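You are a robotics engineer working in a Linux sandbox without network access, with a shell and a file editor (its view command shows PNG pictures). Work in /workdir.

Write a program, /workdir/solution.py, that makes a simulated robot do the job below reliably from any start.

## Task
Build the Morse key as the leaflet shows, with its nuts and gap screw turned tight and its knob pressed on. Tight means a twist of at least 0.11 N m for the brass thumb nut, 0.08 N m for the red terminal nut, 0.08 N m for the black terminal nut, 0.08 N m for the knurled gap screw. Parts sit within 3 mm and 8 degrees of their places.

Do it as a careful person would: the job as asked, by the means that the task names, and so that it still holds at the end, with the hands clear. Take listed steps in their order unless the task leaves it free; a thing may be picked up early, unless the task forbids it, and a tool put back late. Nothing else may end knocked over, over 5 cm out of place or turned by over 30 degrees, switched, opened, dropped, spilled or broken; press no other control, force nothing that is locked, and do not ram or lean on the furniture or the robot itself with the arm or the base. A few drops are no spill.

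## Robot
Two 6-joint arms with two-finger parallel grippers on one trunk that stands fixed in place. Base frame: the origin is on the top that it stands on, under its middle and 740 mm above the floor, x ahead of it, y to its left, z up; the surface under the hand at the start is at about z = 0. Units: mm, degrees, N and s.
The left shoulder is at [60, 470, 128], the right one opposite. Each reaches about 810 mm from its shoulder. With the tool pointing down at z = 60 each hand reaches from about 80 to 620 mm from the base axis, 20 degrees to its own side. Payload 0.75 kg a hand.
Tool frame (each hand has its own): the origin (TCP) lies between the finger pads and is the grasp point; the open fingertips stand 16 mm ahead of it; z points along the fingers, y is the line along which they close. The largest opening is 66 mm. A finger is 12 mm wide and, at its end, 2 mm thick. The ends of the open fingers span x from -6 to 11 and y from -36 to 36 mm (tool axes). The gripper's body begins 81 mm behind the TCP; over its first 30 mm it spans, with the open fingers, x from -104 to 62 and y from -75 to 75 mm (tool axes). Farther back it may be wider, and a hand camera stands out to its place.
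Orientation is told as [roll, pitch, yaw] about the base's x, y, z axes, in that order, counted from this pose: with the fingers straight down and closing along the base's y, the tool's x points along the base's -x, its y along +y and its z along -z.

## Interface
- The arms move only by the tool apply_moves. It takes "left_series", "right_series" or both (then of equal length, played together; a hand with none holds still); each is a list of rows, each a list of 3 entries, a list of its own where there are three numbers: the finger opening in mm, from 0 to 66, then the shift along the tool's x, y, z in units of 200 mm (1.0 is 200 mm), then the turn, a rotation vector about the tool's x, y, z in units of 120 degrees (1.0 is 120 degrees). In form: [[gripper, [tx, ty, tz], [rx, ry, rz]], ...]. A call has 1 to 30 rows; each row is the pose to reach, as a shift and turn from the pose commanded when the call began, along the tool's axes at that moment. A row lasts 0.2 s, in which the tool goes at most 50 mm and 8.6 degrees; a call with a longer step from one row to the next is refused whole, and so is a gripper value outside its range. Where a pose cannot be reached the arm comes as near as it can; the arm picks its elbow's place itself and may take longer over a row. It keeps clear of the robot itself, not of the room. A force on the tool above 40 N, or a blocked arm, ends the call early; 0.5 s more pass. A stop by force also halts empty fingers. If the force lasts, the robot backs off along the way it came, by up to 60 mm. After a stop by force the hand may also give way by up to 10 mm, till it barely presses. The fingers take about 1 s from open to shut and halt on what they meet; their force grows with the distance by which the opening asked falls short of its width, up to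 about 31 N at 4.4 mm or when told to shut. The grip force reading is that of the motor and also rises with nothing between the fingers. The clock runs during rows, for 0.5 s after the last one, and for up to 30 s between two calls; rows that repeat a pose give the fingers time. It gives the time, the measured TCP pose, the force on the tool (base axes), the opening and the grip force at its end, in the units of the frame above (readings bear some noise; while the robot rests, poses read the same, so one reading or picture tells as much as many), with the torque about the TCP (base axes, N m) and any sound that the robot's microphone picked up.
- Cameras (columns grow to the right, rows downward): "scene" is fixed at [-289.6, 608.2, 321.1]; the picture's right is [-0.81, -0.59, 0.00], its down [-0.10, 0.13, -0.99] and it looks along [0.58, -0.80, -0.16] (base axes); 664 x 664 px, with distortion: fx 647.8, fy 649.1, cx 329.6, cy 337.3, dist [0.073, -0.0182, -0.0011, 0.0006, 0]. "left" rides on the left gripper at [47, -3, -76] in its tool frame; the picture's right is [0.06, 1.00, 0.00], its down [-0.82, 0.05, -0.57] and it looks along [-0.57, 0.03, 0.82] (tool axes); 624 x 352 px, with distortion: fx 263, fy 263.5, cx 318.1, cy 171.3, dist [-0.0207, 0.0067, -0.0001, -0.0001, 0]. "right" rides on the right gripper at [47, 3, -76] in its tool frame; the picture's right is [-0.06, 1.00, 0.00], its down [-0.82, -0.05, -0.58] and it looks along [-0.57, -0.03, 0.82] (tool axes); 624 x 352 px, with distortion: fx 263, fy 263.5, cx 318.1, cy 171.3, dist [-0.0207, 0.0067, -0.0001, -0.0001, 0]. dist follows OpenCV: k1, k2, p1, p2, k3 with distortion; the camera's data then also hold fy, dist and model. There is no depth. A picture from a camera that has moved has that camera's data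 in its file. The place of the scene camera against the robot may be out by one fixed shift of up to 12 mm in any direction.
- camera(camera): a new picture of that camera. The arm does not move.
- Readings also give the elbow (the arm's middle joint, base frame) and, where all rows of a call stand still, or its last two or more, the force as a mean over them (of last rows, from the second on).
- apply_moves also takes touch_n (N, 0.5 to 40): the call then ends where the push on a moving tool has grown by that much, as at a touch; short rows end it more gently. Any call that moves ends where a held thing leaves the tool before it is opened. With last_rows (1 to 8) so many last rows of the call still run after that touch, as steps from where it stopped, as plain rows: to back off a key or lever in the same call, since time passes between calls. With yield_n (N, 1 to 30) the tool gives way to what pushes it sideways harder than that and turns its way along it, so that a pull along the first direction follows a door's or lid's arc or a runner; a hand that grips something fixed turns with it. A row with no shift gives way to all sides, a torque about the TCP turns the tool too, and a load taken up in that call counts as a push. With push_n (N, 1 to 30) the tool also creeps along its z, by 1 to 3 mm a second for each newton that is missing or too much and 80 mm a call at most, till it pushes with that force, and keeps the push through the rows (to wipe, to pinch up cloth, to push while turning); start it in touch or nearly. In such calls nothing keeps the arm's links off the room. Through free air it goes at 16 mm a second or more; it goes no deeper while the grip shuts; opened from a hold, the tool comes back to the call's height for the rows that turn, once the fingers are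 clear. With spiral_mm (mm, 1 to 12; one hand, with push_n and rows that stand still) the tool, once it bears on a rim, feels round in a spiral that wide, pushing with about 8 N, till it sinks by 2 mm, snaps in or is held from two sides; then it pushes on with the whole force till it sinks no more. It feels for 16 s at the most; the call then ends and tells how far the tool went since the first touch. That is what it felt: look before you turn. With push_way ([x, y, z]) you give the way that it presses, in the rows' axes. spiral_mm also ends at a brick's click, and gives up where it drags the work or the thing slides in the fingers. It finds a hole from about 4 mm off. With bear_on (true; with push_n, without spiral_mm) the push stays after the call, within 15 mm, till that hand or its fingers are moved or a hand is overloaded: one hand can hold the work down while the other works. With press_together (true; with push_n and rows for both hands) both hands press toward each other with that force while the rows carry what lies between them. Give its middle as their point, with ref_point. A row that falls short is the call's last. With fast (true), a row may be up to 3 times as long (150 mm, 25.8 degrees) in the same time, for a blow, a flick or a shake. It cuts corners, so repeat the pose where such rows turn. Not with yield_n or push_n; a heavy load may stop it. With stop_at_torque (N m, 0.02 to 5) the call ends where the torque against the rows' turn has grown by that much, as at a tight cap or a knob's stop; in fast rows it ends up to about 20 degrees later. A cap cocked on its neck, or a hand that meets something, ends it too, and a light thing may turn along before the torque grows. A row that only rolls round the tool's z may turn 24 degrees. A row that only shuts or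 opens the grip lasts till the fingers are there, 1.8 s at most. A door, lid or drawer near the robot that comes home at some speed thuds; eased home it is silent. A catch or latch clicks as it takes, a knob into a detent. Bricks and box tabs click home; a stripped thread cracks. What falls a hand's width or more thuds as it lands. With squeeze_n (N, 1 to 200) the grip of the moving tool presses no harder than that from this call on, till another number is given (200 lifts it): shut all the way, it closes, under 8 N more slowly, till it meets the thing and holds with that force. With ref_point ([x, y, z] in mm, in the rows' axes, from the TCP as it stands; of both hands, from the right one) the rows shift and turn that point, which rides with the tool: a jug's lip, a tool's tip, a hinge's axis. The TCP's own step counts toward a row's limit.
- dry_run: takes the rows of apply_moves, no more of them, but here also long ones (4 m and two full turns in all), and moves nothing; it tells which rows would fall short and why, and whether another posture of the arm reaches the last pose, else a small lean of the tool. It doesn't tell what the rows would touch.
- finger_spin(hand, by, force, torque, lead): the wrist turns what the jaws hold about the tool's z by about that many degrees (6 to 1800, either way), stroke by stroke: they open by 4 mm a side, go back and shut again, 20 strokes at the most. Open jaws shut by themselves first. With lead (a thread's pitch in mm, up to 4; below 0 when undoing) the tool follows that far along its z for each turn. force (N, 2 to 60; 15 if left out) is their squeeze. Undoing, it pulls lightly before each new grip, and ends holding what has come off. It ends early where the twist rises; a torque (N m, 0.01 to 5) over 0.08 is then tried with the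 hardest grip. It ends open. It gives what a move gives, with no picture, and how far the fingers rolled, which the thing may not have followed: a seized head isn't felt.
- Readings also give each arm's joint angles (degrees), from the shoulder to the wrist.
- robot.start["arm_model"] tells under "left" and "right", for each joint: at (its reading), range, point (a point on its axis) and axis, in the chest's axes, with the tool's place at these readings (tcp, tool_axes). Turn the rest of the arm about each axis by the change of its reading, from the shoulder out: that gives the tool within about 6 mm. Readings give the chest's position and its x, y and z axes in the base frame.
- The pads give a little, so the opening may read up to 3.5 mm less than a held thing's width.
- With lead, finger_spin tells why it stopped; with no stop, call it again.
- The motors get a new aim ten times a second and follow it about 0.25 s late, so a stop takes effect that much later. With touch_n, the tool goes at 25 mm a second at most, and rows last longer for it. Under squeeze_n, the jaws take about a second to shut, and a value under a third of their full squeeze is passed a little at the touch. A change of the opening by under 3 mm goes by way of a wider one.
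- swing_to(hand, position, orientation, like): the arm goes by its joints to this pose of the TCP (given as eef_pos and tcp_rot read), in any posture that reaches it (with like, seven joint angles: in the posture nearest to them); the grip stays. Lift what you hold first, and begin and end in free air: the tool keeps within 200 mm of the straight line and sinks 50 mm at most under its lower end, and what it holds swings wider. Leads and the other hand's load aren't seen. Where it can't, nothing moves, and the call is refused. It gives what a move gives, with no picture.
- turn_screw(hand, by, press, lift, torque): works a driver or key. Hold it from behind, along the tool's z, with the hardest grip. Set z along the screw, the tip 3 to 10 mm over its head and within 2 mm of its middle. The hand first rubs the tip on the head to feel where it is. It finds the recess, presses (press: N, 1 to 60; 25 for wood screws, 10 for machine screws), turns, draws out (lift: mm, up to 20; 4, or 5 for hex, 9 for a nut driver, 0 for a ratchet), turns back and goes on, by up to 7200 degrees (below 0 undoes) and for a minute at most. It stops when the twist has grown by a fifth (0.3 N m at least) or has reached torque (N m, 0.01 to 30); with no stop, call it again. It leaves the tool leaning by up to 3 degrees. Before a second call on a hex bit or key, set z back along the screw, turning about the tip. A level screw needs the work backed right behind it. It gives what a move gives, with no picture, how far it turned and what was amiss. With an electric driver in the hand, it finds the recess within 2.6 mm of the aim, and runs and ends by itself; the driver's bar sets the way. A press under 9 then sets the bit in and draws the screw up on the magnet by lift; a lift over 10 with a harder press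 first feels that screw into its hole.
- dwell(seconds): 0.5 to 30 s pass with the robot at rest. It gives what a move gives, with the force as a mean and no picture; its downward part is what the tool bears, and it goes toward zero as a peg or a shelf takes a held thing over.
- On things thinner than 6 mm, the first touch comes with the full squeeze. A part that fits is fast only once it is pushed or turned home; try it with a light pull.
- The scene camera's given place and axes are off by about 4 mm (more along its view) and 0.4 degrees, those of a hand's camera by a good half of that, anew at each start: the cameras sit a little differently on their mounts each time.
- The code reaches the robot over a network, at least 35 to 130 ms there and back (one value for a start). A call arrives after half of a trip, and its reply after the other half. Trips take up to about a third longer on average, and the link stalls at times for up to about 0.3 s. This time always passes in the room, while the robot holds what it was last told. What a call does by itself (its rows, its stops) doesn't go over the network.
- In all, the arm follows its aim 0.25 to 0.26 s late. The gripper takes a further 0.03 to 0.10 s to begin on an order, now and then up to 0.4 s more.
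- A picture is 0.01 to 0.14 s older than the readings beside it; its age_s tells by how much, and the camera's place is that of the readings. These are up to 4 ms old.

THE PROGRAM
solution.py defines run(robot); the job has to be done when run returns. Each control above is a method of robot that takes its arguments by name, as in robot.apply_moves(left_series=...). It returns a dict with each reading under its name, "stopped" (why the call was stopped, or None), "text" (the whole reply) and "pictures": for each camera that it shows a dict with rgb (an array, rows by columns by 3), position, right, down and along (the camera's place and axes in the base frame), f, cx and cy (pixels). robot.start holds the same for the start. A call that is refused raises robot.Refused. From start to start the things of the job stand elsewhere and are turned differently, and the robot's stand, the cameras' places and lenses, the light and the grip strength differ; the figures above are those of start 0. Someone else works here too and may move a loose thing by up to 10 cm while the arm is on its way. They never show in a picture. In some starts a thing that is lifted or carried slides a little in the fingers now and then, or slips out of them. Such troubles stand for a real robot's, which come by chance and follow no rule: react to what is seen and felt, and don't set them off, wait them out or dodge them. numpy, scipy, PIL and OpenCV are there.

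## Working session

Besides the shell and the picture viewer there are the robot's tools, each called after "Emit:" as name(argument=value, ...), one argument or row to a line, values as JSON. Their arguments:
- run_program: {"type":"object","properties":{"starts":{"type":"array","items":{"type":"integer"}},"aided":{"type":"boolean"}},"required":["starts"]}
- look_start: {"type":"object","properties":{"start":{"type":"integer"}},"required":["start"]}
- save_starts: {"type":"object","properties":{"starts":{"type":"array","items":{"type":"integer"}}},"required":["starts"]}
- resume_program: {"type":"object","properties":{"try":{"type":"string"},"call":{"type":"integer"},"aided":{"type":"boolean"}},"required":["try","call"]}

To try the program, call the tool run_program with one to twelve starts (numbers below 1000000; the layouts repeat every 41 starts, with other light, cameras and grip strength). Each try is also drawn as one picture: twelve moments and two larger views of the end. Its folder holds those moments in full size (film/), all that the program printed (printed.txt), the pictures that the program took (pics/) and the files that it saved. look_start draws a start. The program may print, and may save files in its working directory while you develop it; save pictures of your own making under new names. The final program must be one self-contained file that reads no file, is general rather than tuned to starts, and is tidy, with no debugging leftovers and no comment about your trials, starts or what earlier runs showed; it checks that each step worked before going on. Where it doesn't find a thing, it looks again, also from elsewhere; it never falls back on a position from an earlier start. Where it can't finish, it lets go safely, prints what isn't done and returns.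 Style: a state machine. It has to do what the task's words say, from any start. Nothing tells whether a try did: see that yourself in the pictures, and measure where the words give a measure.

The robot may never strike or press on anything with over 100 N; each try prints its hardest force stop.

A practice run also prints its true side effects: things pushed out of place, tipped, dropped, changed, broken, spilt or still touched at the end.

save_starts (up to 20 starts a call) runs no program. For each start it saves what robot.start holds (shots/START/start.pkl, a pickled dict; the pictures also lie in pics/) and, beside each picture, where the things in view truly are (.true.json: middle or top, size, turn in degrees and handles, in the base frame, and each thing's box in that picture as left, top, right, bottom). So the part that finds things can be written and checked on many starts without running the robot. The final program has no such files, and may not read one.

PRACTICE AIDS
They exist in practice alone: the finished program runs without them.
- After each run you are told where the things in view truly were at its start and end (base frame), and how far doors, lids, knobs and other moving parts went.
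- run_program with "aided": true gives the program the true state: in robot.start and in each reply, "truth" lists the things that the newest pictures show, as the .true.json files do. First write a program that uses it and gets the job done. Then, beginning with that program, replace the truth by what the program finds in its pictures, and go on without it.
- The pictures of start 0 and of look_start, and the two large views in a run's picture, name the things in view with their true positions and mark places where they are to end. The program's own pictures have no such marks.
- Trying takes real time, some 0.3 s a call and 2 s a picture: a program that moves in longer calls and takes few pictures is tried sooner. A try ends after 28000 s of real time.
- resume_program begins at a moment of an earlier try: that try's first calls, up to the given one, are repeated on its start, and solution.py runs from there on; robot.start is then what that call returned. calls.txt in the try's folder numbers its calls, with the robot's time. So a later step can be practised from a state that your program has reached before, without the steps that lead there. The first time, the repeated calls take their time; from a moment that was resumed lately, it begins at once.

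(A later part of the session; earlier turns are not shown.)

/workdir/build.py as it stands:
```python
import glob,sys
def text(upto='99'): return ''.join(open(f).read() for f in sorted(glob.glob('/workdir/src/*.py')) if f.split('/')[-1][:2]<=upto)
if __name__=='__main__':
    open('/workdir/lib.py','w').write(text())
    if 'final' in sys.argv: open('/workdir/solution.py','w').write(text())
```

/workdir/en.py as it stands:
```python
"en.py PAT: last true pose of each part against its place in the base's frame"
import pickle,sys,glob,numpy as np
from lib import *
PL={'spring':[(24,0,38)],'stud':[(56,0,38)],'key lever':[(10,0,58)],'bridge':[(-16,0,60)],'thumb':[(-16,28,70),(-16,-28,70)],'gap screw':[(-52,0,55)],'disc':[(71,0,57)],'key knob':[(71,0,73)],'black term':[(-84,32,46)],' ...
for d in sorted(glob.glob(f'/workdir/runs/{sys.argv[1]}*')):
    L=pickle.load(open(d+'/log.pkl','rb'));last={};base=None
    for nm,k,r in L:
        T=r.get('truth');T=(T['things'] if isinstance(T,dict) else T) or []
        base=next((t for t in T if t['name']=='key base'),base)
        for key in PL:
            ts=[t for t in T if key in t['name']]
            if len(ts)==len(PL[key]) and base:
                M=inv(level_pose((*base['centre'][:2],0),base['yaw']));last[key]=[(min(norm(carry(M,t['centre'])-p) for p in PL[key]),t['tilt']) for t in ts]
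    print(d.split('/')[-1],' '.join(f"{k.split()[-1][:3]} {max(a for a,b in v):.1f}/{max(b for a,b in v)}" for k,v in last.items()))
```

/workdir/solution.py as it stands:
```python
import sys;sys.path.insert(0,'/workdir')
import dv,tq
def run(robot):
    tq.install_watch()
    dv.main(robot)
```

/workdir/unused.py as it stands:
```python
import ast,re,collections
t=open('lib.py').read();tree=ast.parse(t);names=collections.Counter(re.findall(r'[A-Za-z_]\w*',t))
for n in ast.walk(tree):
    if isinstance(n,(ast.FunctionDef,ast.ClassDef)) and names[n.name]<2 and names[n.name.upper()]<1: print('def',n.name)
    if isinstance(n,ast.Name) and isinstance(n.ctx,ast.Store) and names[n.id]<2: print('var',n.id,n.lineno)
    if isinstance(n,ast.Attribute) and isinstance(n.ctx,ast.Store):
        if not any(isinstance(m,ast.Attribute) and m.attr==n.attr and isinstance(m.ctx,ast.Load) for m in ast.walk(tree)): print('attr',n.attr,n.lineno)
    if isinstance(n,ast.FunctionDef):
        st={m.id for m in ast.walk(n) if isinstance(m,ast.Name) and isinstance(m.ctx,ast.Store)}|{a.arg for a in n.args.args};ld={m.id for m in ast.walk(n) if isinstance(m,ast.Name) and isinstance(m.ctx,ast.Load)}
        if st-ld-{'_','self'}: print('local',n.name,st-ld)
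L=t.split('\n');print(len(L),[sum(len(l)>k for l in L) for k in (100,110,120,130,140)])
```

```bash
cd /workdir; python3 en.py 047 | cut -c1-200 | head -30; grep -h "##" runs/047_*/log.txt | sort | uniq -c; python3 build.py final; python3 unused.py | head -5; cp solution.py keep/sol_048.py; rm -rf /tmp/src_048; cp -r src /tmp/src_048; diff keep/sol_043.py solution.py | head -80; grep -n "import" solution.py
```

```text
047_start307 spr 1.0/0 stu 1.0/0 lev 1.0/0 bri 1.0/0 thu 0.0/0 scr 1.0/0 dis 1.4/0 kno 1.4/0 ter 0.0/0 ter 0.0/0
047_start310 spr 1.0/0 stu 1.0/0 lev 2.2/0 bri 1.0/0 thu 0.0/0 scr 1.4/0 dis 2.2/0 kno 2.2/0 ter 0.0/0 ter 0.0/0
047_start317 stu 0.0/0 lev 1.0/0 bri 1.0/0 thu 0.6/0 scr 0.1/0 dis 2.0/0 kno 1.0/0 ter 0.7/0 ter 0.7/0 spr 0.6/0
047_start318 spr 1.0/0 stu 0.0/0 lev 1.0/0 bri 0.0/0 thu 0.0/0 scr 1.0/0 dis 2.2/0 kno 1.0/0 ter 0.0/0 ter 0.0/0
047_start319 spr 1.0/0 stu 1.0/0 lev 1.0/0 bri 1.0/0 thu 0.0/0 scr 0.0/0 dis 1.0/0 kno 1.4/0 ter 1.0/0 ter 1.0/0
047_start320 spr 0.0/0 stu 0.0/0 lev 1.0/0 bri 1.0/0 thu 0.0/0 scr 1.0/0 dis 2.2/0 kno 1.4/0 ter 0.0/0 ter 0.0/0
047_start321 spr 0.0/0 stu 0.0/0 lev 0.0/0 bri 1.4/0 thu 1.0/0 scr 1.0/0 dis 0.0/0 kno 0.0/0 ter 1.0/0 ter 1.4/0
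047_start322 spr 0.0/0 stu 0.0/0 lev 2.0/0 bri 1.0/0 thu 0.0/0 scr 1.4/0 dis 2.0/0 kno 2.0/0 ter 0.0/0 ter 0.0/0
047_start323 spr 1.0/0 stu 1.0/0 lev 0.0/0 bri 1.4/0 thu 1.0/0 scr 1.4/0 dis 1.0/0 kno 0.0/0 ter 0.0/0 ter 1.0/0
047_start325 spr 0.0/0 stu 0.0/0 lev 0.0/0 bri 0.0/0 thu 0.0/0 scr 1.0/0 dis 1.0/0 kno 0.0/0 ter 0.0/0 ter 0.0/0
047_start326 spr 0.0/0 stu 0.0/0 lev 1.0/0 bri 1.0/0 thu 0.0/0 scr 1.0/0 dis 2.2/0 kno 1.4/0 ter 0.0/0 ter 0.0/0
047_start327 spr 0.0/0 stu 0.0/0 lev 2.0/0 bri 1.0/0 thu 1.0/0 scr 1.4/0 dis 2.2/0 kno 2.2/0 ter 1.4/0 ter 1.0/0
     12   ## heard: snap
def __len__
2317 [218, 121, 0, 0, 0]
295a296
>     twist: float = 0.0      # and the twist at which it is tight
304,306c305,307
<          Step(thumb_nut, (-16, -28, 54), 67, 59, spin_tips=60),
<          Step(thumb_nut, (-16, 28, 54), 67, 59, spin_tips=60),
<          Step(gap_screw, (-52, 0, 28.5), 45.7, 34.4, spin_tips=54.5, on_lever=True, gives=4.5),
---
>          Step(thumb_nut, (-16, -28, 54), 67, 59, spin_tips=60, twist=0.11),
>          Step(thumb_nut, (-16, 28, 54), 67, 59, spin_tips=60, twist=0.11),
>          Step(gap_screw, (-52, 0, 28.5), 45.7, 34.4, spin_tips=54.5, twist=0.08, on_lever=True, gives=4.5),
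309,310c310,311
<          Step(black_nut, (-84, 32, 27.5), 39.8, 32.3, spin_tips=32),
<          Step(red_nut, (-84, -32, 27.5), 39.8, 32.3, spin_tips=32))
---
>          Step(black_nut, (-84, 32, 27.5), 39.8, 32.3, spin_tips=32, twist=0.08),
>          Step(red_nut, (-84, -32, 27.5), 39.8, 32.3, spin_tips=32, twist=0.08))
1233a1235,1239
>     @property
>     def twist(self):
>         """The torque with which the wrist turns forward, its own friction included."""
>         return -np.dot(self.reply[self.side + "_wrist_torque"], self.chain.tool(self.angles)[:3, 2])
> 
1364c1370
<     def roll(self, to, stride=23.0, **options):
---
>     def roll(self, to, **options):
1366c1372
<         posture, count = self.aim[:5], int(abs(to - self.aim[5]) / stride) + 1
---
>         posture, count = self.aim[:5], int(abs(to - self.aim[5]) / 23) + 1
1375a1382,1391
>     def wring(self, twist):
>         """Turn the wrist on in small steps; tells whether the noisy readings rose clearly above this twist."""
>         surplus = 0.0
>         for _ in range(25):
>             self.step([0, 0, 0, 0, 0, 4.0])
>             surplus += max(0.0, self.twist - twist)
>             if surplus > 0.12:
>                 return True
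>         return False
> 
1783c1799,1800
<     SNUG, TIGHT = 0.08, 0.15
---
>     SNUG = 0.08     # N m, the rise of the twist that ends a quick stroke
>     SPARE = 0.06    # N m beyond the twist that is asked for, to cover the wrist's friction
2245c2262
<             self.fastened = snug and arm.roll(30, 3.0, stop_at_torque=self.TIGHT)
---
>             self.fastened = snug and arm.wring(step.twist + self.SPARE)
3:from dataclasses import dataclass, replace
4:from enum import Enum, auto
5:from functools import cached_property, lru_cache
7:import cv2
8:import numpy as np
9:from scipy.optimize import lsq_linear
10:from scipy.spatial import ConvexHull
11:from scipy.spatial.transform import Rotation
```

Emit:
run_program(
  starts=[340,341,342,343,344,345,346,347,348,349,350,351],
  aided=false,
)

```text
start 340: the program ran to its end; ended at 1616 s after 1032 calls; force stops 0; side effects: none; picture: runs/048_start340/film.png
truly, at the start (base frame, mm): contact stud middle [237.0, 185.0, 16.0], turned 50.0 degrees; coil spring middle [486.0, 33.0, 16.0], turned -98.0 degrees; key lever middle [484.0, -64.0, 32.0], turned -90.0 degrees; bearing bridge middle [419.0, 126.0, 22.0], turned -90.0 degrees; finger disc middle [444.0, -239.0, 21.0], turned -90.0 degrees; brass thumb nut middle [424.0, 206.0, 16.0], turned -9.0 degrees; brass thumb nut middle [197.0, 202.0, 7.0], turned -145.0 degrees; knurled gap screw middle [208.0, -344.0, 16.0], turned -6.0 degrees; key knob middle [446.0, -326.0, 23.0], turned 20.0 degrees; red terminal nut middle [175.0, 1.0, 9.0], turned -126.0 degrees; black terminal nut middle [420.0, -187.0, 18.0], turned 161.0 degrees; key base middle [349.0, -60.0, 43.0], turned -90.0 degrees; green work board middle [374.0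, -64.0, 14.0], turned -90.0 degrees; morse key leaflet middle [665.0, -24.0, 133.0], turned -90.0 degrees; orange t-shirt middle [278.0, 398.0, 51.0]; green t-shirt middle [329.0, -518.0, 42.0]
truly, at the end (base frame, mm): key lever middle [348.0, -68.0, 58.0], turned -90.0 degrees; bearing bridge middle [349.0, -44.0, 60.0], turned 0.0 degrees; finger disc middle [348.0, -129.0, 57.0], turned 114.0 degrees; brass thumb nut middle [321.0, -43.0, 70.0], turned -117.0 degrees; brass thumb nut middle [377.0, -43.0, 70.0], turned 75.0 degrees; knurled gap screw middle [348.0, -7.0, 55.0], turned -93.0 degrees; key knob middle [348.0, -129.0, 73.0], turned 110.0 degrees; red terminal nut middle [316.0, 25.0, 46.0], turned 162.0 degrees; black terminal nut middle [380.0, 25.0, 46.0], turned 144.0 degrees; orange t-shirt middle [278.0, 398.0, 51.0]; green t-shirt middle [329.0, -518.0, 42.0]; folded blue t-shirt middle [582.0, 387.0, 29.0], turned -89.0 degrees; folded blue t-shirt middle [588.0, 394.0, 10.0], turned -91.0 degrees; key base middle [349.0, -59.0, 43.0], turned -90.0 degrees; green work board middle [374.0, -64.0, 14.0], turned -90.0 degrees
coil spring: done
contact stud: done
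lever: done
bridge: done
brass thumb nut: done
brass thumb nut: done
gap screw: done
finger disc: done
knob: done
black terminal nut: done
red terminal nut: it is gone
red terminal nut: not at the place where it was seen
red terminal nut: done
The Morse key is built.

start 341: the program ran to its end; ended at 1773 s after 1170 calls; force stops 0; side effects: none; picture: runs/048_start341/film.png
truly, at the start (base frame, mm): contact stud middle [548.0, -70.0, 6.0], turned -62.0 degrees; coil spring middle [393.0, 190.0, 16.0], turned 38.0 degrees; key lever middle [484.0, -64.0, 32.0], turned -90.0 degrees; bearing bridge middle [419.0, 126.0, 22.0], turned -90.0 degrees; finger disc middle [444.0, -239.0, 21.0], turned -90.0 degrees; brass thumb nut middle [436.0, 200.0, 16.0], turned -88.0 degrees; brass thumb nut middle [478.0, 92.0, 16.0], turned 83.0 degrees; knurled gap screw middle [446.0, -319.0, 25.0], turned 7.0 degrees; key knob middle [223.0, -245.0, 23.0], turned -104.0 degrees; red terminal nut middle [395.0, -333.0, 18.0], turned -176.0 degrees; black terminal nut middle [419.0, -106.0, 18.0], turned 116.0 degrees; grey caddy middle [319.0, 688.0, 21.0], turned -90.0 degrees; key base middle [349.0, -60.0, 43.0], turned -90.0 degrees; green work board middle [374.0, -64.0, 14.0], turned -90.0 degrees; orange t-shirt middle [278.0, 398.0, 51.0]; green t-shirt middle [328.0, -518.0, 42.0]
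truly, at the end (base frame, mm): key lever middle [349.0, -69.0, 58.0], turned -91.0 degrees; bearing bridge middle [349.0, -45.0, 60.0], turned 1.0 degrees; finger disc middle [348.0, -130.0, 57.0], turned 164.0 degrees; brass thumb nut middle [377.0, -44.0, 70.0], turned -109.0 degrees; brass thumb nut middle [321.0, -44.0, 70.0], turned 39.0 degrees; knurled gap screw middle [350.0, -8.0, 55.0], turned -148.0 degrees; key knob middle [348.0, -130.0, 73.0], turned -121.0 degrees; red terminal nut middle [316.0, 24.0, 46.0], turned 115.0 degrees; black terminal nut middle [380.0, 24.0, 46.0], turned -21.0 degrees; orange t-shirt middle [278.0, 398.0, 51.0]; green t-shirt middle [328.0, -518.0, 42.0]; folded blue t-shirt middle [583.0, 387.0, 29.0], turned -89.0 degrees; folded blue t-shirt middle [588.0, 393.0, 10.0], turned -91.0 degrees; key base middle [349.0, -60.0, 43.0], turned -89.0 degrees; green work board middle [375.0, -64.0, 14.0], turned -90.0 degrees
coil spring: done
contact stud: not at the place where it was seen
contact stud: not at the place where it was seen
contact stud: not at the place where it was seen
contact stud: not at the place where it was seen
contact stud: not at the place where it was seen
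contact stud: not at the place where it was seen
contact stud: not at the place where it was seen
contact stud: not at the place where it was seen
contact stud: not at the place where it was seen
contact stud: not at the place where it was seen
contact stud: not at the place where it was seen
contact stud: not at the place where it was seen
contact stud: not at the place where it was seen
contact stud: not at the place where it was seen
contact stud: not at the place where it was seen
contact stud: not at the place where it was seen
contact stud: not at the place where it was seen
contact stud: not at the place where it was seen
contact stud: not at the place where it was seen
contact stud: not at the place where it was seen
contact stud: not at the place where it was seen
contact stud: not at the place where it was seen
contact stud: done
lever: done
bridge: done
brass thumb nut: done
brass thumb nut: done
gap screw: done
finger disc: done
knob: done
black terminal nut: done
red terminal nut: done
The Morse key is built.

start 342: the program ran to its end; ended at 2714 s after 1730 calls; force stops 0; side effects: none; picture: runs/048_start342/film.png
truly, at the start (base frame, mm): contact stud middle [485.0, 184.0, 16.0], turned -12.0 degrees; coil spring middle [507.0, 90.0, 16.0], turned 143.0 degrees; key lever middle [484.0, -64.0, 32.0], turned -90.0 degrees; bearing bridge middle [419.0, 126.0, 22.0], turned -90.0 degrees; finger disc middle [444.0, -239.0, 21.0], turned -90.0 degrees; brass thumb nut middle [270.0, 238.0, 9.0], turned 6.0 degrees; brass thumb nut middle [390.0, 213.0, 16.0], turned 144.0 degrees; knurled gap screw middle [198.0, -267.0, 16.0], turned -94.0 degrees; key knob middle [135.0, 17.0, 14.0], turned -140.0 degrees; red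 terminal nut middle [124.0, -99.0, 9.0], turned 81.0 degrees; black terminal nut middle [274.0, -81.0, 18.0], turned 69.0 degrees; key base middle [349.0, -60.0, 43.0], turned -90.0 degrees; green work board middle [374.0, -64.0, 14.0], turned -90.0 degrees; orange t-shirt middle [278.0, 398.0, 51.0]; morse key leaflet middle [652.0, 12.0, 133.0], turned -91.0 degrees; folded blue t-shirt middle [583.0, 387.0, 29.0], turned -89.0 degrees
truly, at the end (base frame, mm): contact stud middle [349.0, -116.0, 38.0], turned -179.0 degrees; coil spring middle [349.0, -85.0, 38.0], turned -23.0 degrees; key lever middle [349.0, -69.0, 58.0], turned -90.0 degrees; bearing bridge middle [350.0, -44.0, 60.0], turned 1.0 degrees; finger disc middle [444.0, -239.0, 21.0], turned -90.0 degrees; brass thumb nut middle [262.0, 14.0, 16.0], turned -113.0 degrees; knurled gap screw middle [198.0, -267.0, 16.0], turned -94.0 degrees; key knob middle [135.0, 17.0, 14.0], turned -140.0 degrees; red terminal nut middle [124.0, -99.0, 9.0], turned 81.0 degrees; black terminal nut middle [274.0, -81.0, 18.0], turned 69.0 degrees; orange t-shirt middle [278.0, 398.0, 51.0]; green t-shirt middle [328.0, -518.0, 42.0]; folded blue t-shirt middle [583.0, 387.0, 29.0], turned -89.0 degrees; folded blue t-shirt middle [588.0, 393.0, 10.0], turned -91.0 degrees; key base middle [349.0, -60.0, 43.0], turned -90.0 degrees; green work board middle [374.0, -64.0, 14.0], turned -90.0 degrees
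coil spring: done
contact stud: done
lever: done
bridge: done
brass thumb nut: done
Not done: brass thumb nut, gap screw, finger disc, knob, black terminal nut, red terminal nut

start 343: the program ran to its end; ended at 1423 s after 942 calls; force stops 0; side effects: none; picture: runs/048_start343/film.png
truly, at the start (base frame, mm): contact stud middle [268.0, -8.0, 16.0], turned -15.0 degrees; coil spring middle [194.0, -31.0, 7.0], turned -8.0 degrees; key lever middle [484.0, -64.0, 32.0], turned -90.0 degrees; bearing bridge middle [419.0, 126.0, 22.0], turned -90.0 degrees; finger disc middle [444.0, -239.0, 21.0], turned -90.0 degrees; brass thumb nut middle [284.0, 246.0, 7.0], turned 172.0 degrees; brass thumb nut middle [428.0, -84.0, 16.0], turned 88.0 degrees; knurled gap screw middle [170.0, -84.0, 16.0], turned 67.0 degrees; key knob middle [255.0, -110.0, 23.0], turned 163.0 degrees; red terminal nut middle [199.0, -302.0, 9.0], turned -144.0 degrees; black terminal nut middle [513.0, -268.0, 18.0], turned -137.0 degrees; key base middle [349.0, -60.0, 43.0], turned -90.0 degrees; green work board middle [374.0, -64.0, 14.0], turned -90.0 degrees; green t-shirt middle [329.0, -518.0, 42.0]; morse key leaflet middle [661.0, -128.0, 133.0], turned -90.0 degrees; orange t-shirt middle [278.0, 398.0, 51.0]
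truly, at the end (base frame, mm): contact stud middle [350.0, -116.0, 38.0], turned -150.0 degrees; key lever middle [349.0, -69.0, 58.0], turned -91.0 degrees; bearing bridge middle [350.0, -45.0, 60.0], turned 0.0 degrees; finger disc middle [349.0, -130.0, 57.0], turned 161.0 degrees; brass thumb nut middle [378.0, -44.0, 70.0], turned -82.0 degrees; brass thumb nut middle [322.0, -44.0, 70.0], turned -166.0 degrees; knurled gap screw middle [350.0, -8.0, 55.0], turned -30.0 degrees; key knob middle [349.0, -130.0, 73.0], turned -109.0 degrees; red terminal nut middle [318.0, 24.0, 46.0], turned 174.0 degrees; black terminal nut middle [382.0, 24.0, 46.0], turned -74.0 degrees; orange t-shirt middle [278.0, 398.0, 51.0]; green t-shirt middle [329.0, -518.0, 42.0]; folded blue t-shirt middle [582.0, 387.0, 29.0], turned -89.0 degrees; key base middle [350.0, -60.0, 43.0], turned -90.0 degrees; green work board middle [374.0, -64.0, 14.0], turned -90.0 degrees; morse key leaflet middle [661.0, -128.0, 133.0], turned -90.0 degrees
coil spring: not at the place where it was seen
coil spring: not at the place where it was seen
coil spring: done
contact stud: done
lever: done
bridge: done
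brass thumb nut: done
brass thumb nut: done
gap screw: done
finger disc: done
knob: done
black terminal nut: done
red terminal nut: it is gone
red terminal nut: not at the place where it was seen
red terminal nut: done
The Morse key is built.

start 344: the program ran to its end; ended at 1698 s after 1161 calls; force stops 0; side effects: none; picture: runs/048_start344/film.png
truly, at the start (base frame, mm): contact stud middle [179.0, -206.0, 7.0], turned 60.0 degrees; coil spring middle [198.0, 159.0, 7.0], turned 85.0 degrees; key lever middle [484.0, -64.0, 32.0], turned -90.0 degrees; bearing bridge middle [419.0, 126.0, 22.0], turned -90.0 degrees; finger disc middle [444.0, -239.0, 21.0], turned -90.0 degrees; brass thumb nut middle [432.0, -85.0, 16.0], turned -80.0 degrees; brass thumb nut middle [247.0, -179.0, 16.0], turned -162.0 degrees; knurled gap screw middle [260.0, -126.0, 25.0], turned 53.0 degrees; key knob middle [352.0, -344.0, 23.0], turned 105.0 degrees; red terminal nut middle [256.0, -14.0, 18.0], turned 126.0 degrees; black terminal nut middle [59.0, -139.0, 9.0], turned 176.0 degrees; orange t-shirt middle [278.0, 398.0, 51.0]; green t-shirt middle [328.0, -518.0, 42.0]; folded blue t-shirt middle [583.0, 387.0, 29.0], turned -89.0 degrees; folded blue t-shirt middle [588.0, 393.0, 10.0], turned -91.0 degrees; grey caddy middle [319.0, 688.0, 21.0], turned -90.0 degrees
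truly, at the end (base frame, mm): key lever middle [349.0, -69.0, 58.0], turned -91.0 degrees; bearing bridge middle [350.0, -44.0, 60.0], turned 0.0 degrees; finger disc middle [348.0, -130.0, 57.0], turned 159.0 degrees; brass thumb nut middle [377.0, -44.0, 70.0], turned -57.0 degrees; brass thumb nut middle [321.0, -44.0, 70.0], turned 8.0 degrees; knurled gap screw middle [350.0, -8.0, 55.0], turned 106.0 degrees; key knob middle [348.0, -130.0, 73.0], turned 86.0 degrees; red terminal nut middle [317.0, 24.0, 46.0], turned -132.0 degrees; black terminal nut middle [381.0, 24.0, 46.0], turned 100.0 degrees; orange t-shirt middle [278.0, 398.0, 51.0]; green t-shirt middle [328.0, -518.0, 42.0]; folded blue t-shirt middle [583.0, 387.0, 29.0], turned -89.0 degrees; folded blue t-shirt middle [588.0, 393.0, 10.0], turned -91.0 degrees; key base middle [349.0, -60.0, 43.0], turned -90.0 degrees; green work board middle [374.0, -64.0, 14.0], turned -90.0 degrees
coil spring: it didn't go in
coil spring: done
contact stud: done
lever: done
bridge: done
brass thumb nut: it is gone
brass thumb nut: done
brass thumb nut: done
gap screw: it didn't go in
gap screw: done
finger disc: done
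knob: done
black terminal nut: done
red terminal nut: done
The Morse key is built.

start 345: the program ran to its end; ended at 1510 s after 1020 calls; force stops 0; side effects: none; picture: runs/048_start345/film.png
truly, at the start (base frame, mm): contact stud middle [227.0, 77.0, 16.0], turned 144.0 degrees; coil spring middle [359.0, 204.0, 16.0], turned 104.0 degrees; key lever middle [484.0, -64.0, 32.0], turned -90.0 degrees; bearing bridge middle [419.0, 126.0, 22.0], turned -90.0 degrees; finger disc middle [444.0, -239.0, 21.0], turned -90.0 degrees; brass thumb nut middle [259.0, -47.0, 16.0], turned 146.0 degrees; brass thumb nut middle [161.0, -24.0, 7.0], turned 137.0 degrees; knurled gap screw middle [322.0, -243.0, 25.0], turned -22.0 degrees; key knob middle [175.0, -152.0, 14.0], turned -42.0 degrees; red terminal nut middle [508.0, -239.0, 18.0], turned -159.0 degrees; black terminal nut middle [257.0, -334.0, 18.0], turned 104.0 degrees; key base middle [349.0, -60.0, 43.0], turned -90.0 degrees; green work board middle [374.0, -64.0, 14.0], turned -90.0 degrees; morse key leaflet middle [665.0, -83.0, 133.0], turned -90.0 degrees; green t-shirt middle [329.0, -518.0, 42.0]; orange t-shirt middle [278.0, 398.0, 51.0]
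truly, at the end (base frame, mm): contact stud middle [351.0, -116.0, 38.0], turned -35.0 degrees; key lever middle [351.0, -69.0, 58.0], turned -92.0 degrees; bearing bridge middle [352.0, -44.0, 60.0], turned -1.0 degrees; finger disc middle [349.0, -130.0, 57.0], turned 157.0 degrees; brass thumb nut middle [324.0, -44.0, 70.0], turned -29.0 degrees; brass thumb nut middle [380.0, -45.0, 70.0], turned -113.0 degrees; knurled gap screw middle [353.0, -8.0, 55.0], turned 39.0 degrees; key knob middle [349.0, -130.0, 73.0], turned -59.0 degrees; red terminal nut middle [321.0, 24.0, 46.0], turned -85.0 degrees; black terminal nut middle [385.0, 23.0, 46.0], turned 163.0 degrees; orange t-shirt middle [278.0, 398.0, 51.0]; green t-shirt middle [329.0, -518.0, 42.0]; folded blue t-shirt middle [582.0, 387.0, 29.0], turned -89.0 degrees; folded blue t-shirt middle [588.0, 394.0, 10.0], turned -91.0 degrees; key base middle [351.0, -60.0, 43.0], turned -91.0 degrees; green work board middle [375.0, -64.0, 14.0], turned -90.0 degrees
coil spring: done
contact stud: done
lever: done
bridge: done
brass thumb nut: done
brass thumb nut: done
gap screw: done
finger disc: done
knob: done
black terminal nut: done
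red terminal nut: done
The Morse key is built.

start 346: the program ran to its end; ended at 1460 s after 960 calls; force stops 0; side effects: none; picture: runs/048_start346/film.png
truly, at the start (base frame, mm): contact stud middle [512.0, 155.0, 16.0], turned 142.0 degrees; coil spring middle [418.0, -134.0, 16.0], turned 161.0 degrees; key lever middle [484.0, -64.0, 32.0], turned -90.0 degrees; bearing bridge middle [419.0, 126.0, 22.0], turned -90.0 degrees; finger disc middle [444.0, -239.0, 21.0], turned -90.0 degrees; brass thumb nut middle [259.0, 97.0, 16.0], turned 165.0 degrees; brass thumb nut middle [492.0, 112.0, 16.0], turned 171.0 degrees; knurled gap screw middle [266.0, -175.0, 25.0], turned 23.0 degrees; key knob middle [407.0, -433.0, 12.0], turned 0.0 degrees; red terminal nut middle [193.0, -224.0, 8.0], turned 80.0 degrees; black terminal nut middle [345.0, -326.0, 18.0], turned 35.0 degrees; key base middle [349.0, -60.0, 43.0], turned -90.0 degrees; green work board middle [374.0, -64.0, 14.0], turned -90.0 degrees; morse key leaflet middle [661.0, -2.0, 133.0], turned -89.0 degrees; green t-shirt middle [329.0, -518.0, 42.0]; orange t-shirt middle [278.0, 398.0, 51.0]
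truly, at the end (base frame, mm): contact stud middle [349.0, -115.0, 38.0], turned -26.0 degrees; coil spring middle [350.0, -83.0, 38.0], turned -111.0 degrees; key lever middle [350.0, -68.0, 58.0], turned -90.0 degrees; bearing bridge middle [350.0, -43.0, 60.0], turned -1.0 degrees; finger disc middle [349.0, -129.0, 57.0], turned 157.0 degrees; brass thumb nut middle [321.0, -43.0, 70.0], turned 95.0 degrees; brass thumb nut middle [377.0, -43.0, 70.0], turned 116.0 degrees; knurled gap screw middle [350.0, -7.0, 55.0], turned -49.0 degrees; key knob middle [407.0, -433.0, 12.0], turned 0.0 degrees; red terminal nut middle [193.0, -224.0, 8.0], turned 80.0 degrees; black terminal nut middle [345.0, -326.0, 18.0], turned 35.0 degrees; orange t-shirt middle [278.0, 398.0, 51.0]; green t-shirt middle [329.0, -517.0, 42.0]; folded blue t-shirt middle [582.0, 387.0, 29.0], turned -89.0 degrees; folded blue t-shirt middle [588.0, 394.0, 10.0], turned -91.0 degrees; key base middle [349.0, -59.0, 43.0], turned -90.0 degrees
coil spring: done
contact stud: done
lever: done
bridge: done
brass thumb nut: done
brass thumb nut: done
gap screw: done
finger disc: done
knob: not at the place where it was seen
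knob: not at the place where it was seen
knob: not at the place where it was seen
knob: not at the place where it was seen
knob: not at the place where it was seen
knob: not at the place where it was seen
knob: not at the place where it was seen
knob: not at the place where it was seen
knob: it is gone
knob: it is gone
knob: not at the place where it was seen
knob: not at the place where it was seen
knob: not at the place where it was seen
knob: not at the place where it was seen
knob: not at the place where it was seen
knob: not at the place where it was seen
knob: not at the place where it was seen
knob: not at the place where it was seen
knob: not at the place where it was seen
knob: not at the place where it was seen
knob: not at the place where it was seen
knob: not at the place where it was seen
knob: not at the place where it was seen
knob: not at the place where it was seen
knob: not at the place where it was seen
knob: it is gone
knob: not at the place where it was seen
knob: it is gone
knob: not at the place where it was seen
knob: not at the place where it was seen
knob: not at the place where it was seen
knob: not at the place where it was seen
knob: not at the place where it was seen
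knob: not at the place where it was seen
knob: not at the place where it was seen
knob: not at the place where it was seen
Not done: knob, black terminal nut, red terminal nut

start 347: the program ran to its end; ended at 1358 s after 933 calls; force stops 0; side effects: none; picture: runs/048_start347/film.png
truly, at the start (base frame, mm): contact stud middle [468.0, 35.0, 16.0], turned 163.0 degrees; coil spring middle [197.0, 91.0, 7.0], turned -16.0 degrees; key lever middle [484.0, -64.0, 32.0], turned -90.0 degrees; bearing bridge middle [419.0, 126.0, 22.0], turned -90.0 degrees; finger disc middle [444.0, -239.0, 21.0], turned -90.0 degrees; brass thumb nut middle [476.0, -191.0, 16.0], turned 176.0 degrees; brass thumb nut middle [351.0, 197.0, 16.0], turned 82.0 degrees; knurled gap screw middle [182.0, -239.0, 16.0], turned 10.0 degrees; key knob middle [137.0, -24.0, 14.0], turned -62.0 degrees; red terminal nut middle [226.0, 13.0, 18.0], turned 126.0 degrees; black terminal nut middle [265.0, -150.0, 18.0], turned -105.0 degrees; key base middle [349.0, -60.0, 43.0], turned -90.0 degrees; green work board middle [374.0, -64.0, 14.0], turned -90.0 degrees; morse key leaflet middle [659.0, -64.0, 133.0], turned -90.0 degrees; orange t-shirt middle [278.0, 398.0, 51.0]; green t-shirt middle [329.0, -518.0, 42.0]
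truly, at the end (base frame, mm): contact stud middle [349.0, -116.0, 38.0], turned 13.0 degrees; key lever middle [349.0, -68.0, 58.0], turned -90.0 degrees; bearing bridge middle [350.0, -44.0, 60.0], turned 0.0 degrees; finger disc middle [349.0, -129.0, 57.0], turned 166.0 degrees; brass thumb nut middle [377.0, -43.0, 70.0], turned 103.0 degrees; brass thumb nut middle [321.0, -43.0, 70.0], turned 46.0 degrees; knurled gap screw middle [349.0, -7.0, 55.0], turned 53.0 degrees; key knob middle [349.0, -129.0, 73.0], turned 148.0 degrees; red terminal nut middle [317.0, 25.0, 46.0], turned -40.0 degrees; black terminal nut middle [381.0, 25.0, 46.0], turned -122.0 degrees; orange t-shirt middle [278.0, 398.0, 51.0]; green t-shirt middle [329.0, -518.0, 42.0]; folded blue t-shirt middle [582.0, 387.0, 29.0], turned -89.0 degrees; key base middle [349.0, -59.0, 43.0], turned -90.0 degrees; green work board middle [374.0, -64.0, 14.0], turned -90.0 degrees
coil spring: done
contact stud: done
lever: done
bridge: done
brass thumb nut: done
brass thumb nut: done
gap screw: done
finger disc: done
knob: done
black terminal nut: done
red terminal nut: done
The Morse key is built.

start 348: the program ran to its end; ended at 1396 s after 966 calls; force stops 0; side effects: none; picture: runs/048_start348/film.png
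truly, at the start (base frame, mm): contact stud middle [233.0, 27.0, 16.0], turned -164.0 degrees; coil spring middle [490.0, 92.0, 16.0], turned -19.0 degrees; key lever middle [484.0, -64.0, 32.0], turned -90.0 degrees; bearing bridge middle [419.0, 126.0, 22.0], turned -90.0 degrees; finger disc middle [444.0, -239.0, 21.0], turned -90.0 degrees; brass thumb nut middle [320.0, 163.0, 16.0], turned -74.0 degrees; brass thumb nut middle [109.0, 184.0, 7.0], turned 93.0 degrees; knurled gap screw middle [227.0, -142.0, 25.0], turned 109.0 degrees; key knob middle [168.0, -75.0, 14.0], turned 93.0 degrees; red terminal nut middle [387.0, -237.0, 18.0], turned -166.0 degrees; black terminal nut middle [215.0, -223.0, 18.0], turned 112.0 degrees; key base middle [349.0, -60.0, 43.0], turned -90.0 degrees; green work board middle [374.0, -64.0, 14.0], turned -90.0 degrees; morse key leaflet middle [653.0, -35.0, 133.0], turned -92.0 degrees; green t-shirt middle [329.0, -518.0, 42.0]; orange t-shirt middle [278.0, 398.0, 51.0]
truly, at the end (base frame, mm): key lever middle [350.0, -69.0, 58.0], turned -90.0 degrees; bearing bridge middle [350.0, -45.0, 60.0], turned 0.0 degrees; finger disc middle [349.0, -130.0, 57.0], turned 165.0 degrees; brass thumb nut middle [321.0, -45.0, 70.0], turned 9.0 degrees; brass thumb nut middle [377.0, -45.0, 70.0], turned 27.0 degrees; knurled gap screw middle [350.0, -8.0, 55.0], turned 66.0 degrees; key knob middle [349.0, -130.0, 73.0], turned -179.0 degrees; red terminal nut middle [317.0, 23.0, 46.0], turned 130.0 degrees; black terminal nut middle [381.0, 23.0, 46.0], turned 34.0 degrees; orange t-shirt middle [278.0, 398.0, 51.0]; green t-shirt middle [329.0, -518.0, 42.0]; folded blue t-shirt middle [582.0, 387.0, 29.0], turned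 -89.0 degrees; folded blue t-shirt middle [588.0, 394.0, 10.0], turned -91.0 degrees; key base middle [350.0, -61.0, 43.0], turned -90.0 degrees; green work board middle [374.0, -64.0, 14.0], turned -90.0 degrees
coil spring: done
contact stud: done
lever: done
bridge: done
brass thumb nut: done
brass thumb nut: done
gap screw: done
finger disc: done
knob: done
black terminal nut: done
red terminal nut: done
The Morse key is built.

start 349: the program ran to its end; ended at 1367 s after 949 calls; force stops 0; side effects: none; picture: runs/048_start349/film.png
truly, at the start (base frame, mm): contact stud middle [232.0, 181.0, 16.0], turned 103.0 degrees; coil spring middle [369.0, 150.0, 16.0], turned 152.0 degrees; key lever middle [484.0, -64.0, 32.0], turned -90.0 degrees; bearing bridge middle [419.0, 126.0, 22.0], turned -90.0 degrees; finger disc middle [444.0, -239.0, 21.0], turned -90.0 degrees; brass thumb nut middle [283.0, -202.0, 16.0], turned -167.0 degrees; brass thumb nut middle [476.0, 38.0, 16.0], turned 40.0 degrees; knurled gap screw middle [276.0, -69.0, 25.0], turned 118.0 degrees; key knob middle [412.0, -346.0, 23.0], turned -171.0 degrees; red terminal nut middle [198.0, -89.0, 9.0], turned 1.0 degrees; black terminal nut middle [391.0, -193.0, 18.0], turned -143.0 degrees; key base middle [349.0, -60.0, 43.0], turned -90.0 degrees; green work board middle [374.0, -64.0, 14.0], turned -90.0 degrees; morse key leaflet middle [661.0, -89.0, 133.0], turned -90.0 degrees; orange t-shirt middle [278.0, 398.0, 51.0]; green t-shirt middle [329.0, -518.0, 42.0]
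truly, at the end (base frame, mm): key lever middle [350.0, -69.0, 58.0], turned -91.0 degrees; bearing bridge middle [350.0, -45.0, 60.0], turned 0.0 degrees; finger disc middle [349.0, -130.0, 57.0], turned 165.0 degrees; brass thumb nut middle [321.0, -44.0, 70.0], turned 150.0 degrees; brass thumb nut middle [377.0, -44.0, 70.0], turned 32.0 degrees; knurled gap screw middle [350.0, -8.0, 55.0], turned 173.0 degrees; key knob middle [349.0, -130.0, 73.0], turned -83.0 degrees; red terminal nut middle [317.0, 24.0, 46.0], turned 105.0 degrees; black terminal nut middle [381.0, 24.0, 46.0], turned 144.0 degrees; orange t-shirt middle [278.0, 398.0, 51.0]; green t-shirt middle [329.0, -518.0, 42.0]; folded blue t-shirt middle [582.0, 387.0, 29.0], turned -89.0 degrees; folded blue t-shirt middle [588.0, 394.0, 10.0], turned -91.0 degrees; key base middle [349.0, -60.0, 43.0], turned -90.0 degrees; green work board middle [375.0, -64.0, 14.0], turned -90.0 degrees; morse key leaflet middle [661.0, -89.0, 133.0], turned -90.0 degrees
coil spring: it is gone
coil spring: not at the place where it was seen
coil spring: not at the place where it was seen
coil spring: done
contact stud: done
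lever: done
bridge: done
brass thumb nut: done
brass thumb nut: done
gap screw: done
finger disc: done
knob: done
black terminal nut: done
red terminal nut: done
The Morse key is built.

start 350: the program ran to its end; ended at 1735 s after 1139 calls; force stops 0; side effects: none; picture: runs/048_start350/film.png
truly, at the start (base frame, mm): contact stud middle [116.0, -123.0, 7.0], turned -55.0 degrees; coil spring middle [220.0, -29.0, 16.0], turned 32.0 degrees; key lever middle [484.0, -64.0, 32.0], turned -90.0 degrees; bearing bridge middle [419.0, 126.0, 22.0], turned -90.0 degrees; finger disc middle [444.0, -239.0, 21.0], turned -90.0 degrees; brass thumb nut middle [476.0, 119.0, 16.0], turned -133.0 degrees; brass thumb nut middle [248.0, 77.0, 16.0], turned 27.0 degrees; knurled gap screw middle [539.0, -69.0, 16.0], turned -178.0 degrees; key knob middle [229.0, -350.0, 23.0], turned -109.0 degrees; red terminal nut middle [303.0, -371.0, 9.0], turned 89.0 degrees; black terminal nut middle [482.0, -193.0, 18.0], turned 56.0 degrees; orange t-shirt middle [278.0, 398.0, 51.0]; folded blue t-shirt middle [582.0, 387.0, 29.0], turned -89.0 degrees; folded blue t-shirt middle [588.0, 394.0, 10.0], turned -91.0 degrees; grey caddy middle [319.0, 688.0, 21.0], turned -90.0 degrees; green t-shirt middle [329.0, -518.0, 42.0]
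truly, at the end (base frame, mm): contact stud middle [350.0, -115.0, 38.0], turned 153.0 degrees; coil spring middle [350.0, -84.0, 38.0], turned 116.0 degrees; key lever middle [350.0, -68.0, 58.0], turned -90.0 degrees; bearing bridge middle [350.0, -43.0, 60.0], turned 0.0 degrees; finger disc middle [350.0, -129.0, 57.0], turned 165.0 degrees; brass thumb nut middle [321.0, -44.0, 70.0], turned -175.0 degrees; brass thumb nut middle [377.0, -44.0, 70.0], turned -109.0 degrees; knurled gap screw middle [350.0, -7.0, 55.0], turned -119.0 degrees; key knob middle [350.0, -130.0, 73.0], turned -21.0 degrees; red terminal nut middle [317.0, 24.0, 46.0], turned -77.0 degrees; black terminal nut middle [381.0, 25.0, 46.0], turned 85.0 degrees; orange t-shirt middle [278.0, 398.0, 51.0]; green t-shirt middle [329.0, -518.0, 42.0]; folded blue t-shirt middle [582.0, 387.0, 29.0], turned -89.0 degrees; folded blue t-shirt middle [588.0, 394.0, 10.0], turned -91.0 degrees; key base middle [350.0, -60.0, 43.0], turned -90.0 degrees
coil spring: it is gone
coil spring: not at the place where it was seen
coil spring: done
contact stud: not at the place where it was seen
contact stud: not at the place where it was seen
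contact stud: not at the place where it was seen
contact stud: not at the place where it was seen
contact stud: not at the place where it was seen
contact stud: not at the place where it was seen
contact stud: not at the place where it was seen
contact stud: not at the place where it was seen
contact stud: not at the place where it was seen
contact stud: not at the place where it was seen
contact stud: not at the place where it was seen
contact stud: not at the place where it was seen
contact stud: not at the place where it was seen
contact stud: not at the place where it was seen
contact stud: not at the place where it was seen
contact stud: not at the place where it was seen
contact stud: not at the place where it was seen
contact stud: not at the place where it was seen
contact stud: it is gone
contact stud: it is gone
contact stud: it has left the fingers
contact stud: not at the place where it was seen
contact stud: done
lever: done
bridge: done
brass thumb nut: stopped in row 7 (right hand): the held thing left the tool; the commanded pose is now the measured one
brass thumb nut: it has left the fingers
brass thumb nut: not at the place where it was seen
brass thumb nut: done
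brass thumb nut: done
gap screw: done
finger disc: done
knob: done
black terminal nut: done
red terminal nut: done
The Morse key is built.

start 351: the program ran to its end; ended at 1420 s after 978 calls; force stops 0; side effects: none; picture: runs/048_start351/film.png
truly, at the start (base frame, mm): contact stud middle [355.0, 63.0, 16.0], turned 7.0 degrees; coil spring middle [336.0, 99.0, 16.0], turned -68.0 degrees; key lever middle [484.0, -64.0, 32.0], turned -90.0 degrees; bearing bridge middle [419.0, 126.0, 22.0], turned -90.0 degrees; finger disc middle [444.0, -239.0, 21.0], turned -90.0 degrees; brass thumb nut middle [202.0, -110.0, 9.0], turned -93.0 degrees; brass thumb nut middle [275.0, 26.0, 16.0], turned 114.0 degrees; knurled gap screw middle [180.0, -51.0, 16.0], turned -134.0 degrees; key knob middle [428.0, -325.0, 23.0], turned -113.0 degrees; red terminal nut middle [242.0, -189.0, 18.0], turned 61.0 degrees; black terminal nut middle [488.0, -244.0, 18.0], turned 94.0 degrees; key base middle [349.0, -60.0, 43.0], turned -90.0 degrees; green work board middle [374.0, -64.0, 14.0], turned -90.0 degrees; morse key leaflet middle [659.0, -44.0, 133.0], turned -87.0 degrees; green t-shirt middle [328.0, -518.0, 42.0]; orange t-shirt middle [278.0, 398.0, 51.0]
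truly, at the end (base frame, mm): key lever middle [350.0, -70.0, 58.0], turned -91.0 degrees; bearing bridge middle [351.0, -44.0, 60.0], turned 0.0 degrees; finger disc middle [349.0, -131.0, 57.0], turned 161.0 degrees; brass thumb nut middle [378.0, -45.0, 70.0], turned -6.0 degrees; brass thumb nut middle [322.0, -45.0, 70.0], turned -143.0 degrees; knurled gap screw middle [351.0, -9.0, 55.0], turned -62.0 degrees; key knob middle [349.0, -131.0, 73.0], turned -25.0 degrees; red terminal nut middle [318.0, 23.0, 46.0], turned -5.0 degrees; black terminal nut middle [382.0, 23.0, 46.0], turned 151.0 degrees; orange t-shirt middle [278.0, 398.0, 51.0]; green t-shirt middle [328.0, -518.0, 42.0]; folded blue t-shirt middle [583.0, 387.0, 29.0], turned -89.0 degrees; key base middle [350.0, -61.0, 43.0], turned -90.0 degrees; green work board middle [375.0, -64.0, 14.0], turned -90.0 degrees
coil spring: done
contact stud: done
lever: done
bridge: done
brass thumb nut: done
brass thumb nut: done
gap screw: it didn't go in
gap screw: done
finger disc: done
knob: done
black terminal nut: done
red terminal nut: done
The Morse key is built.
```

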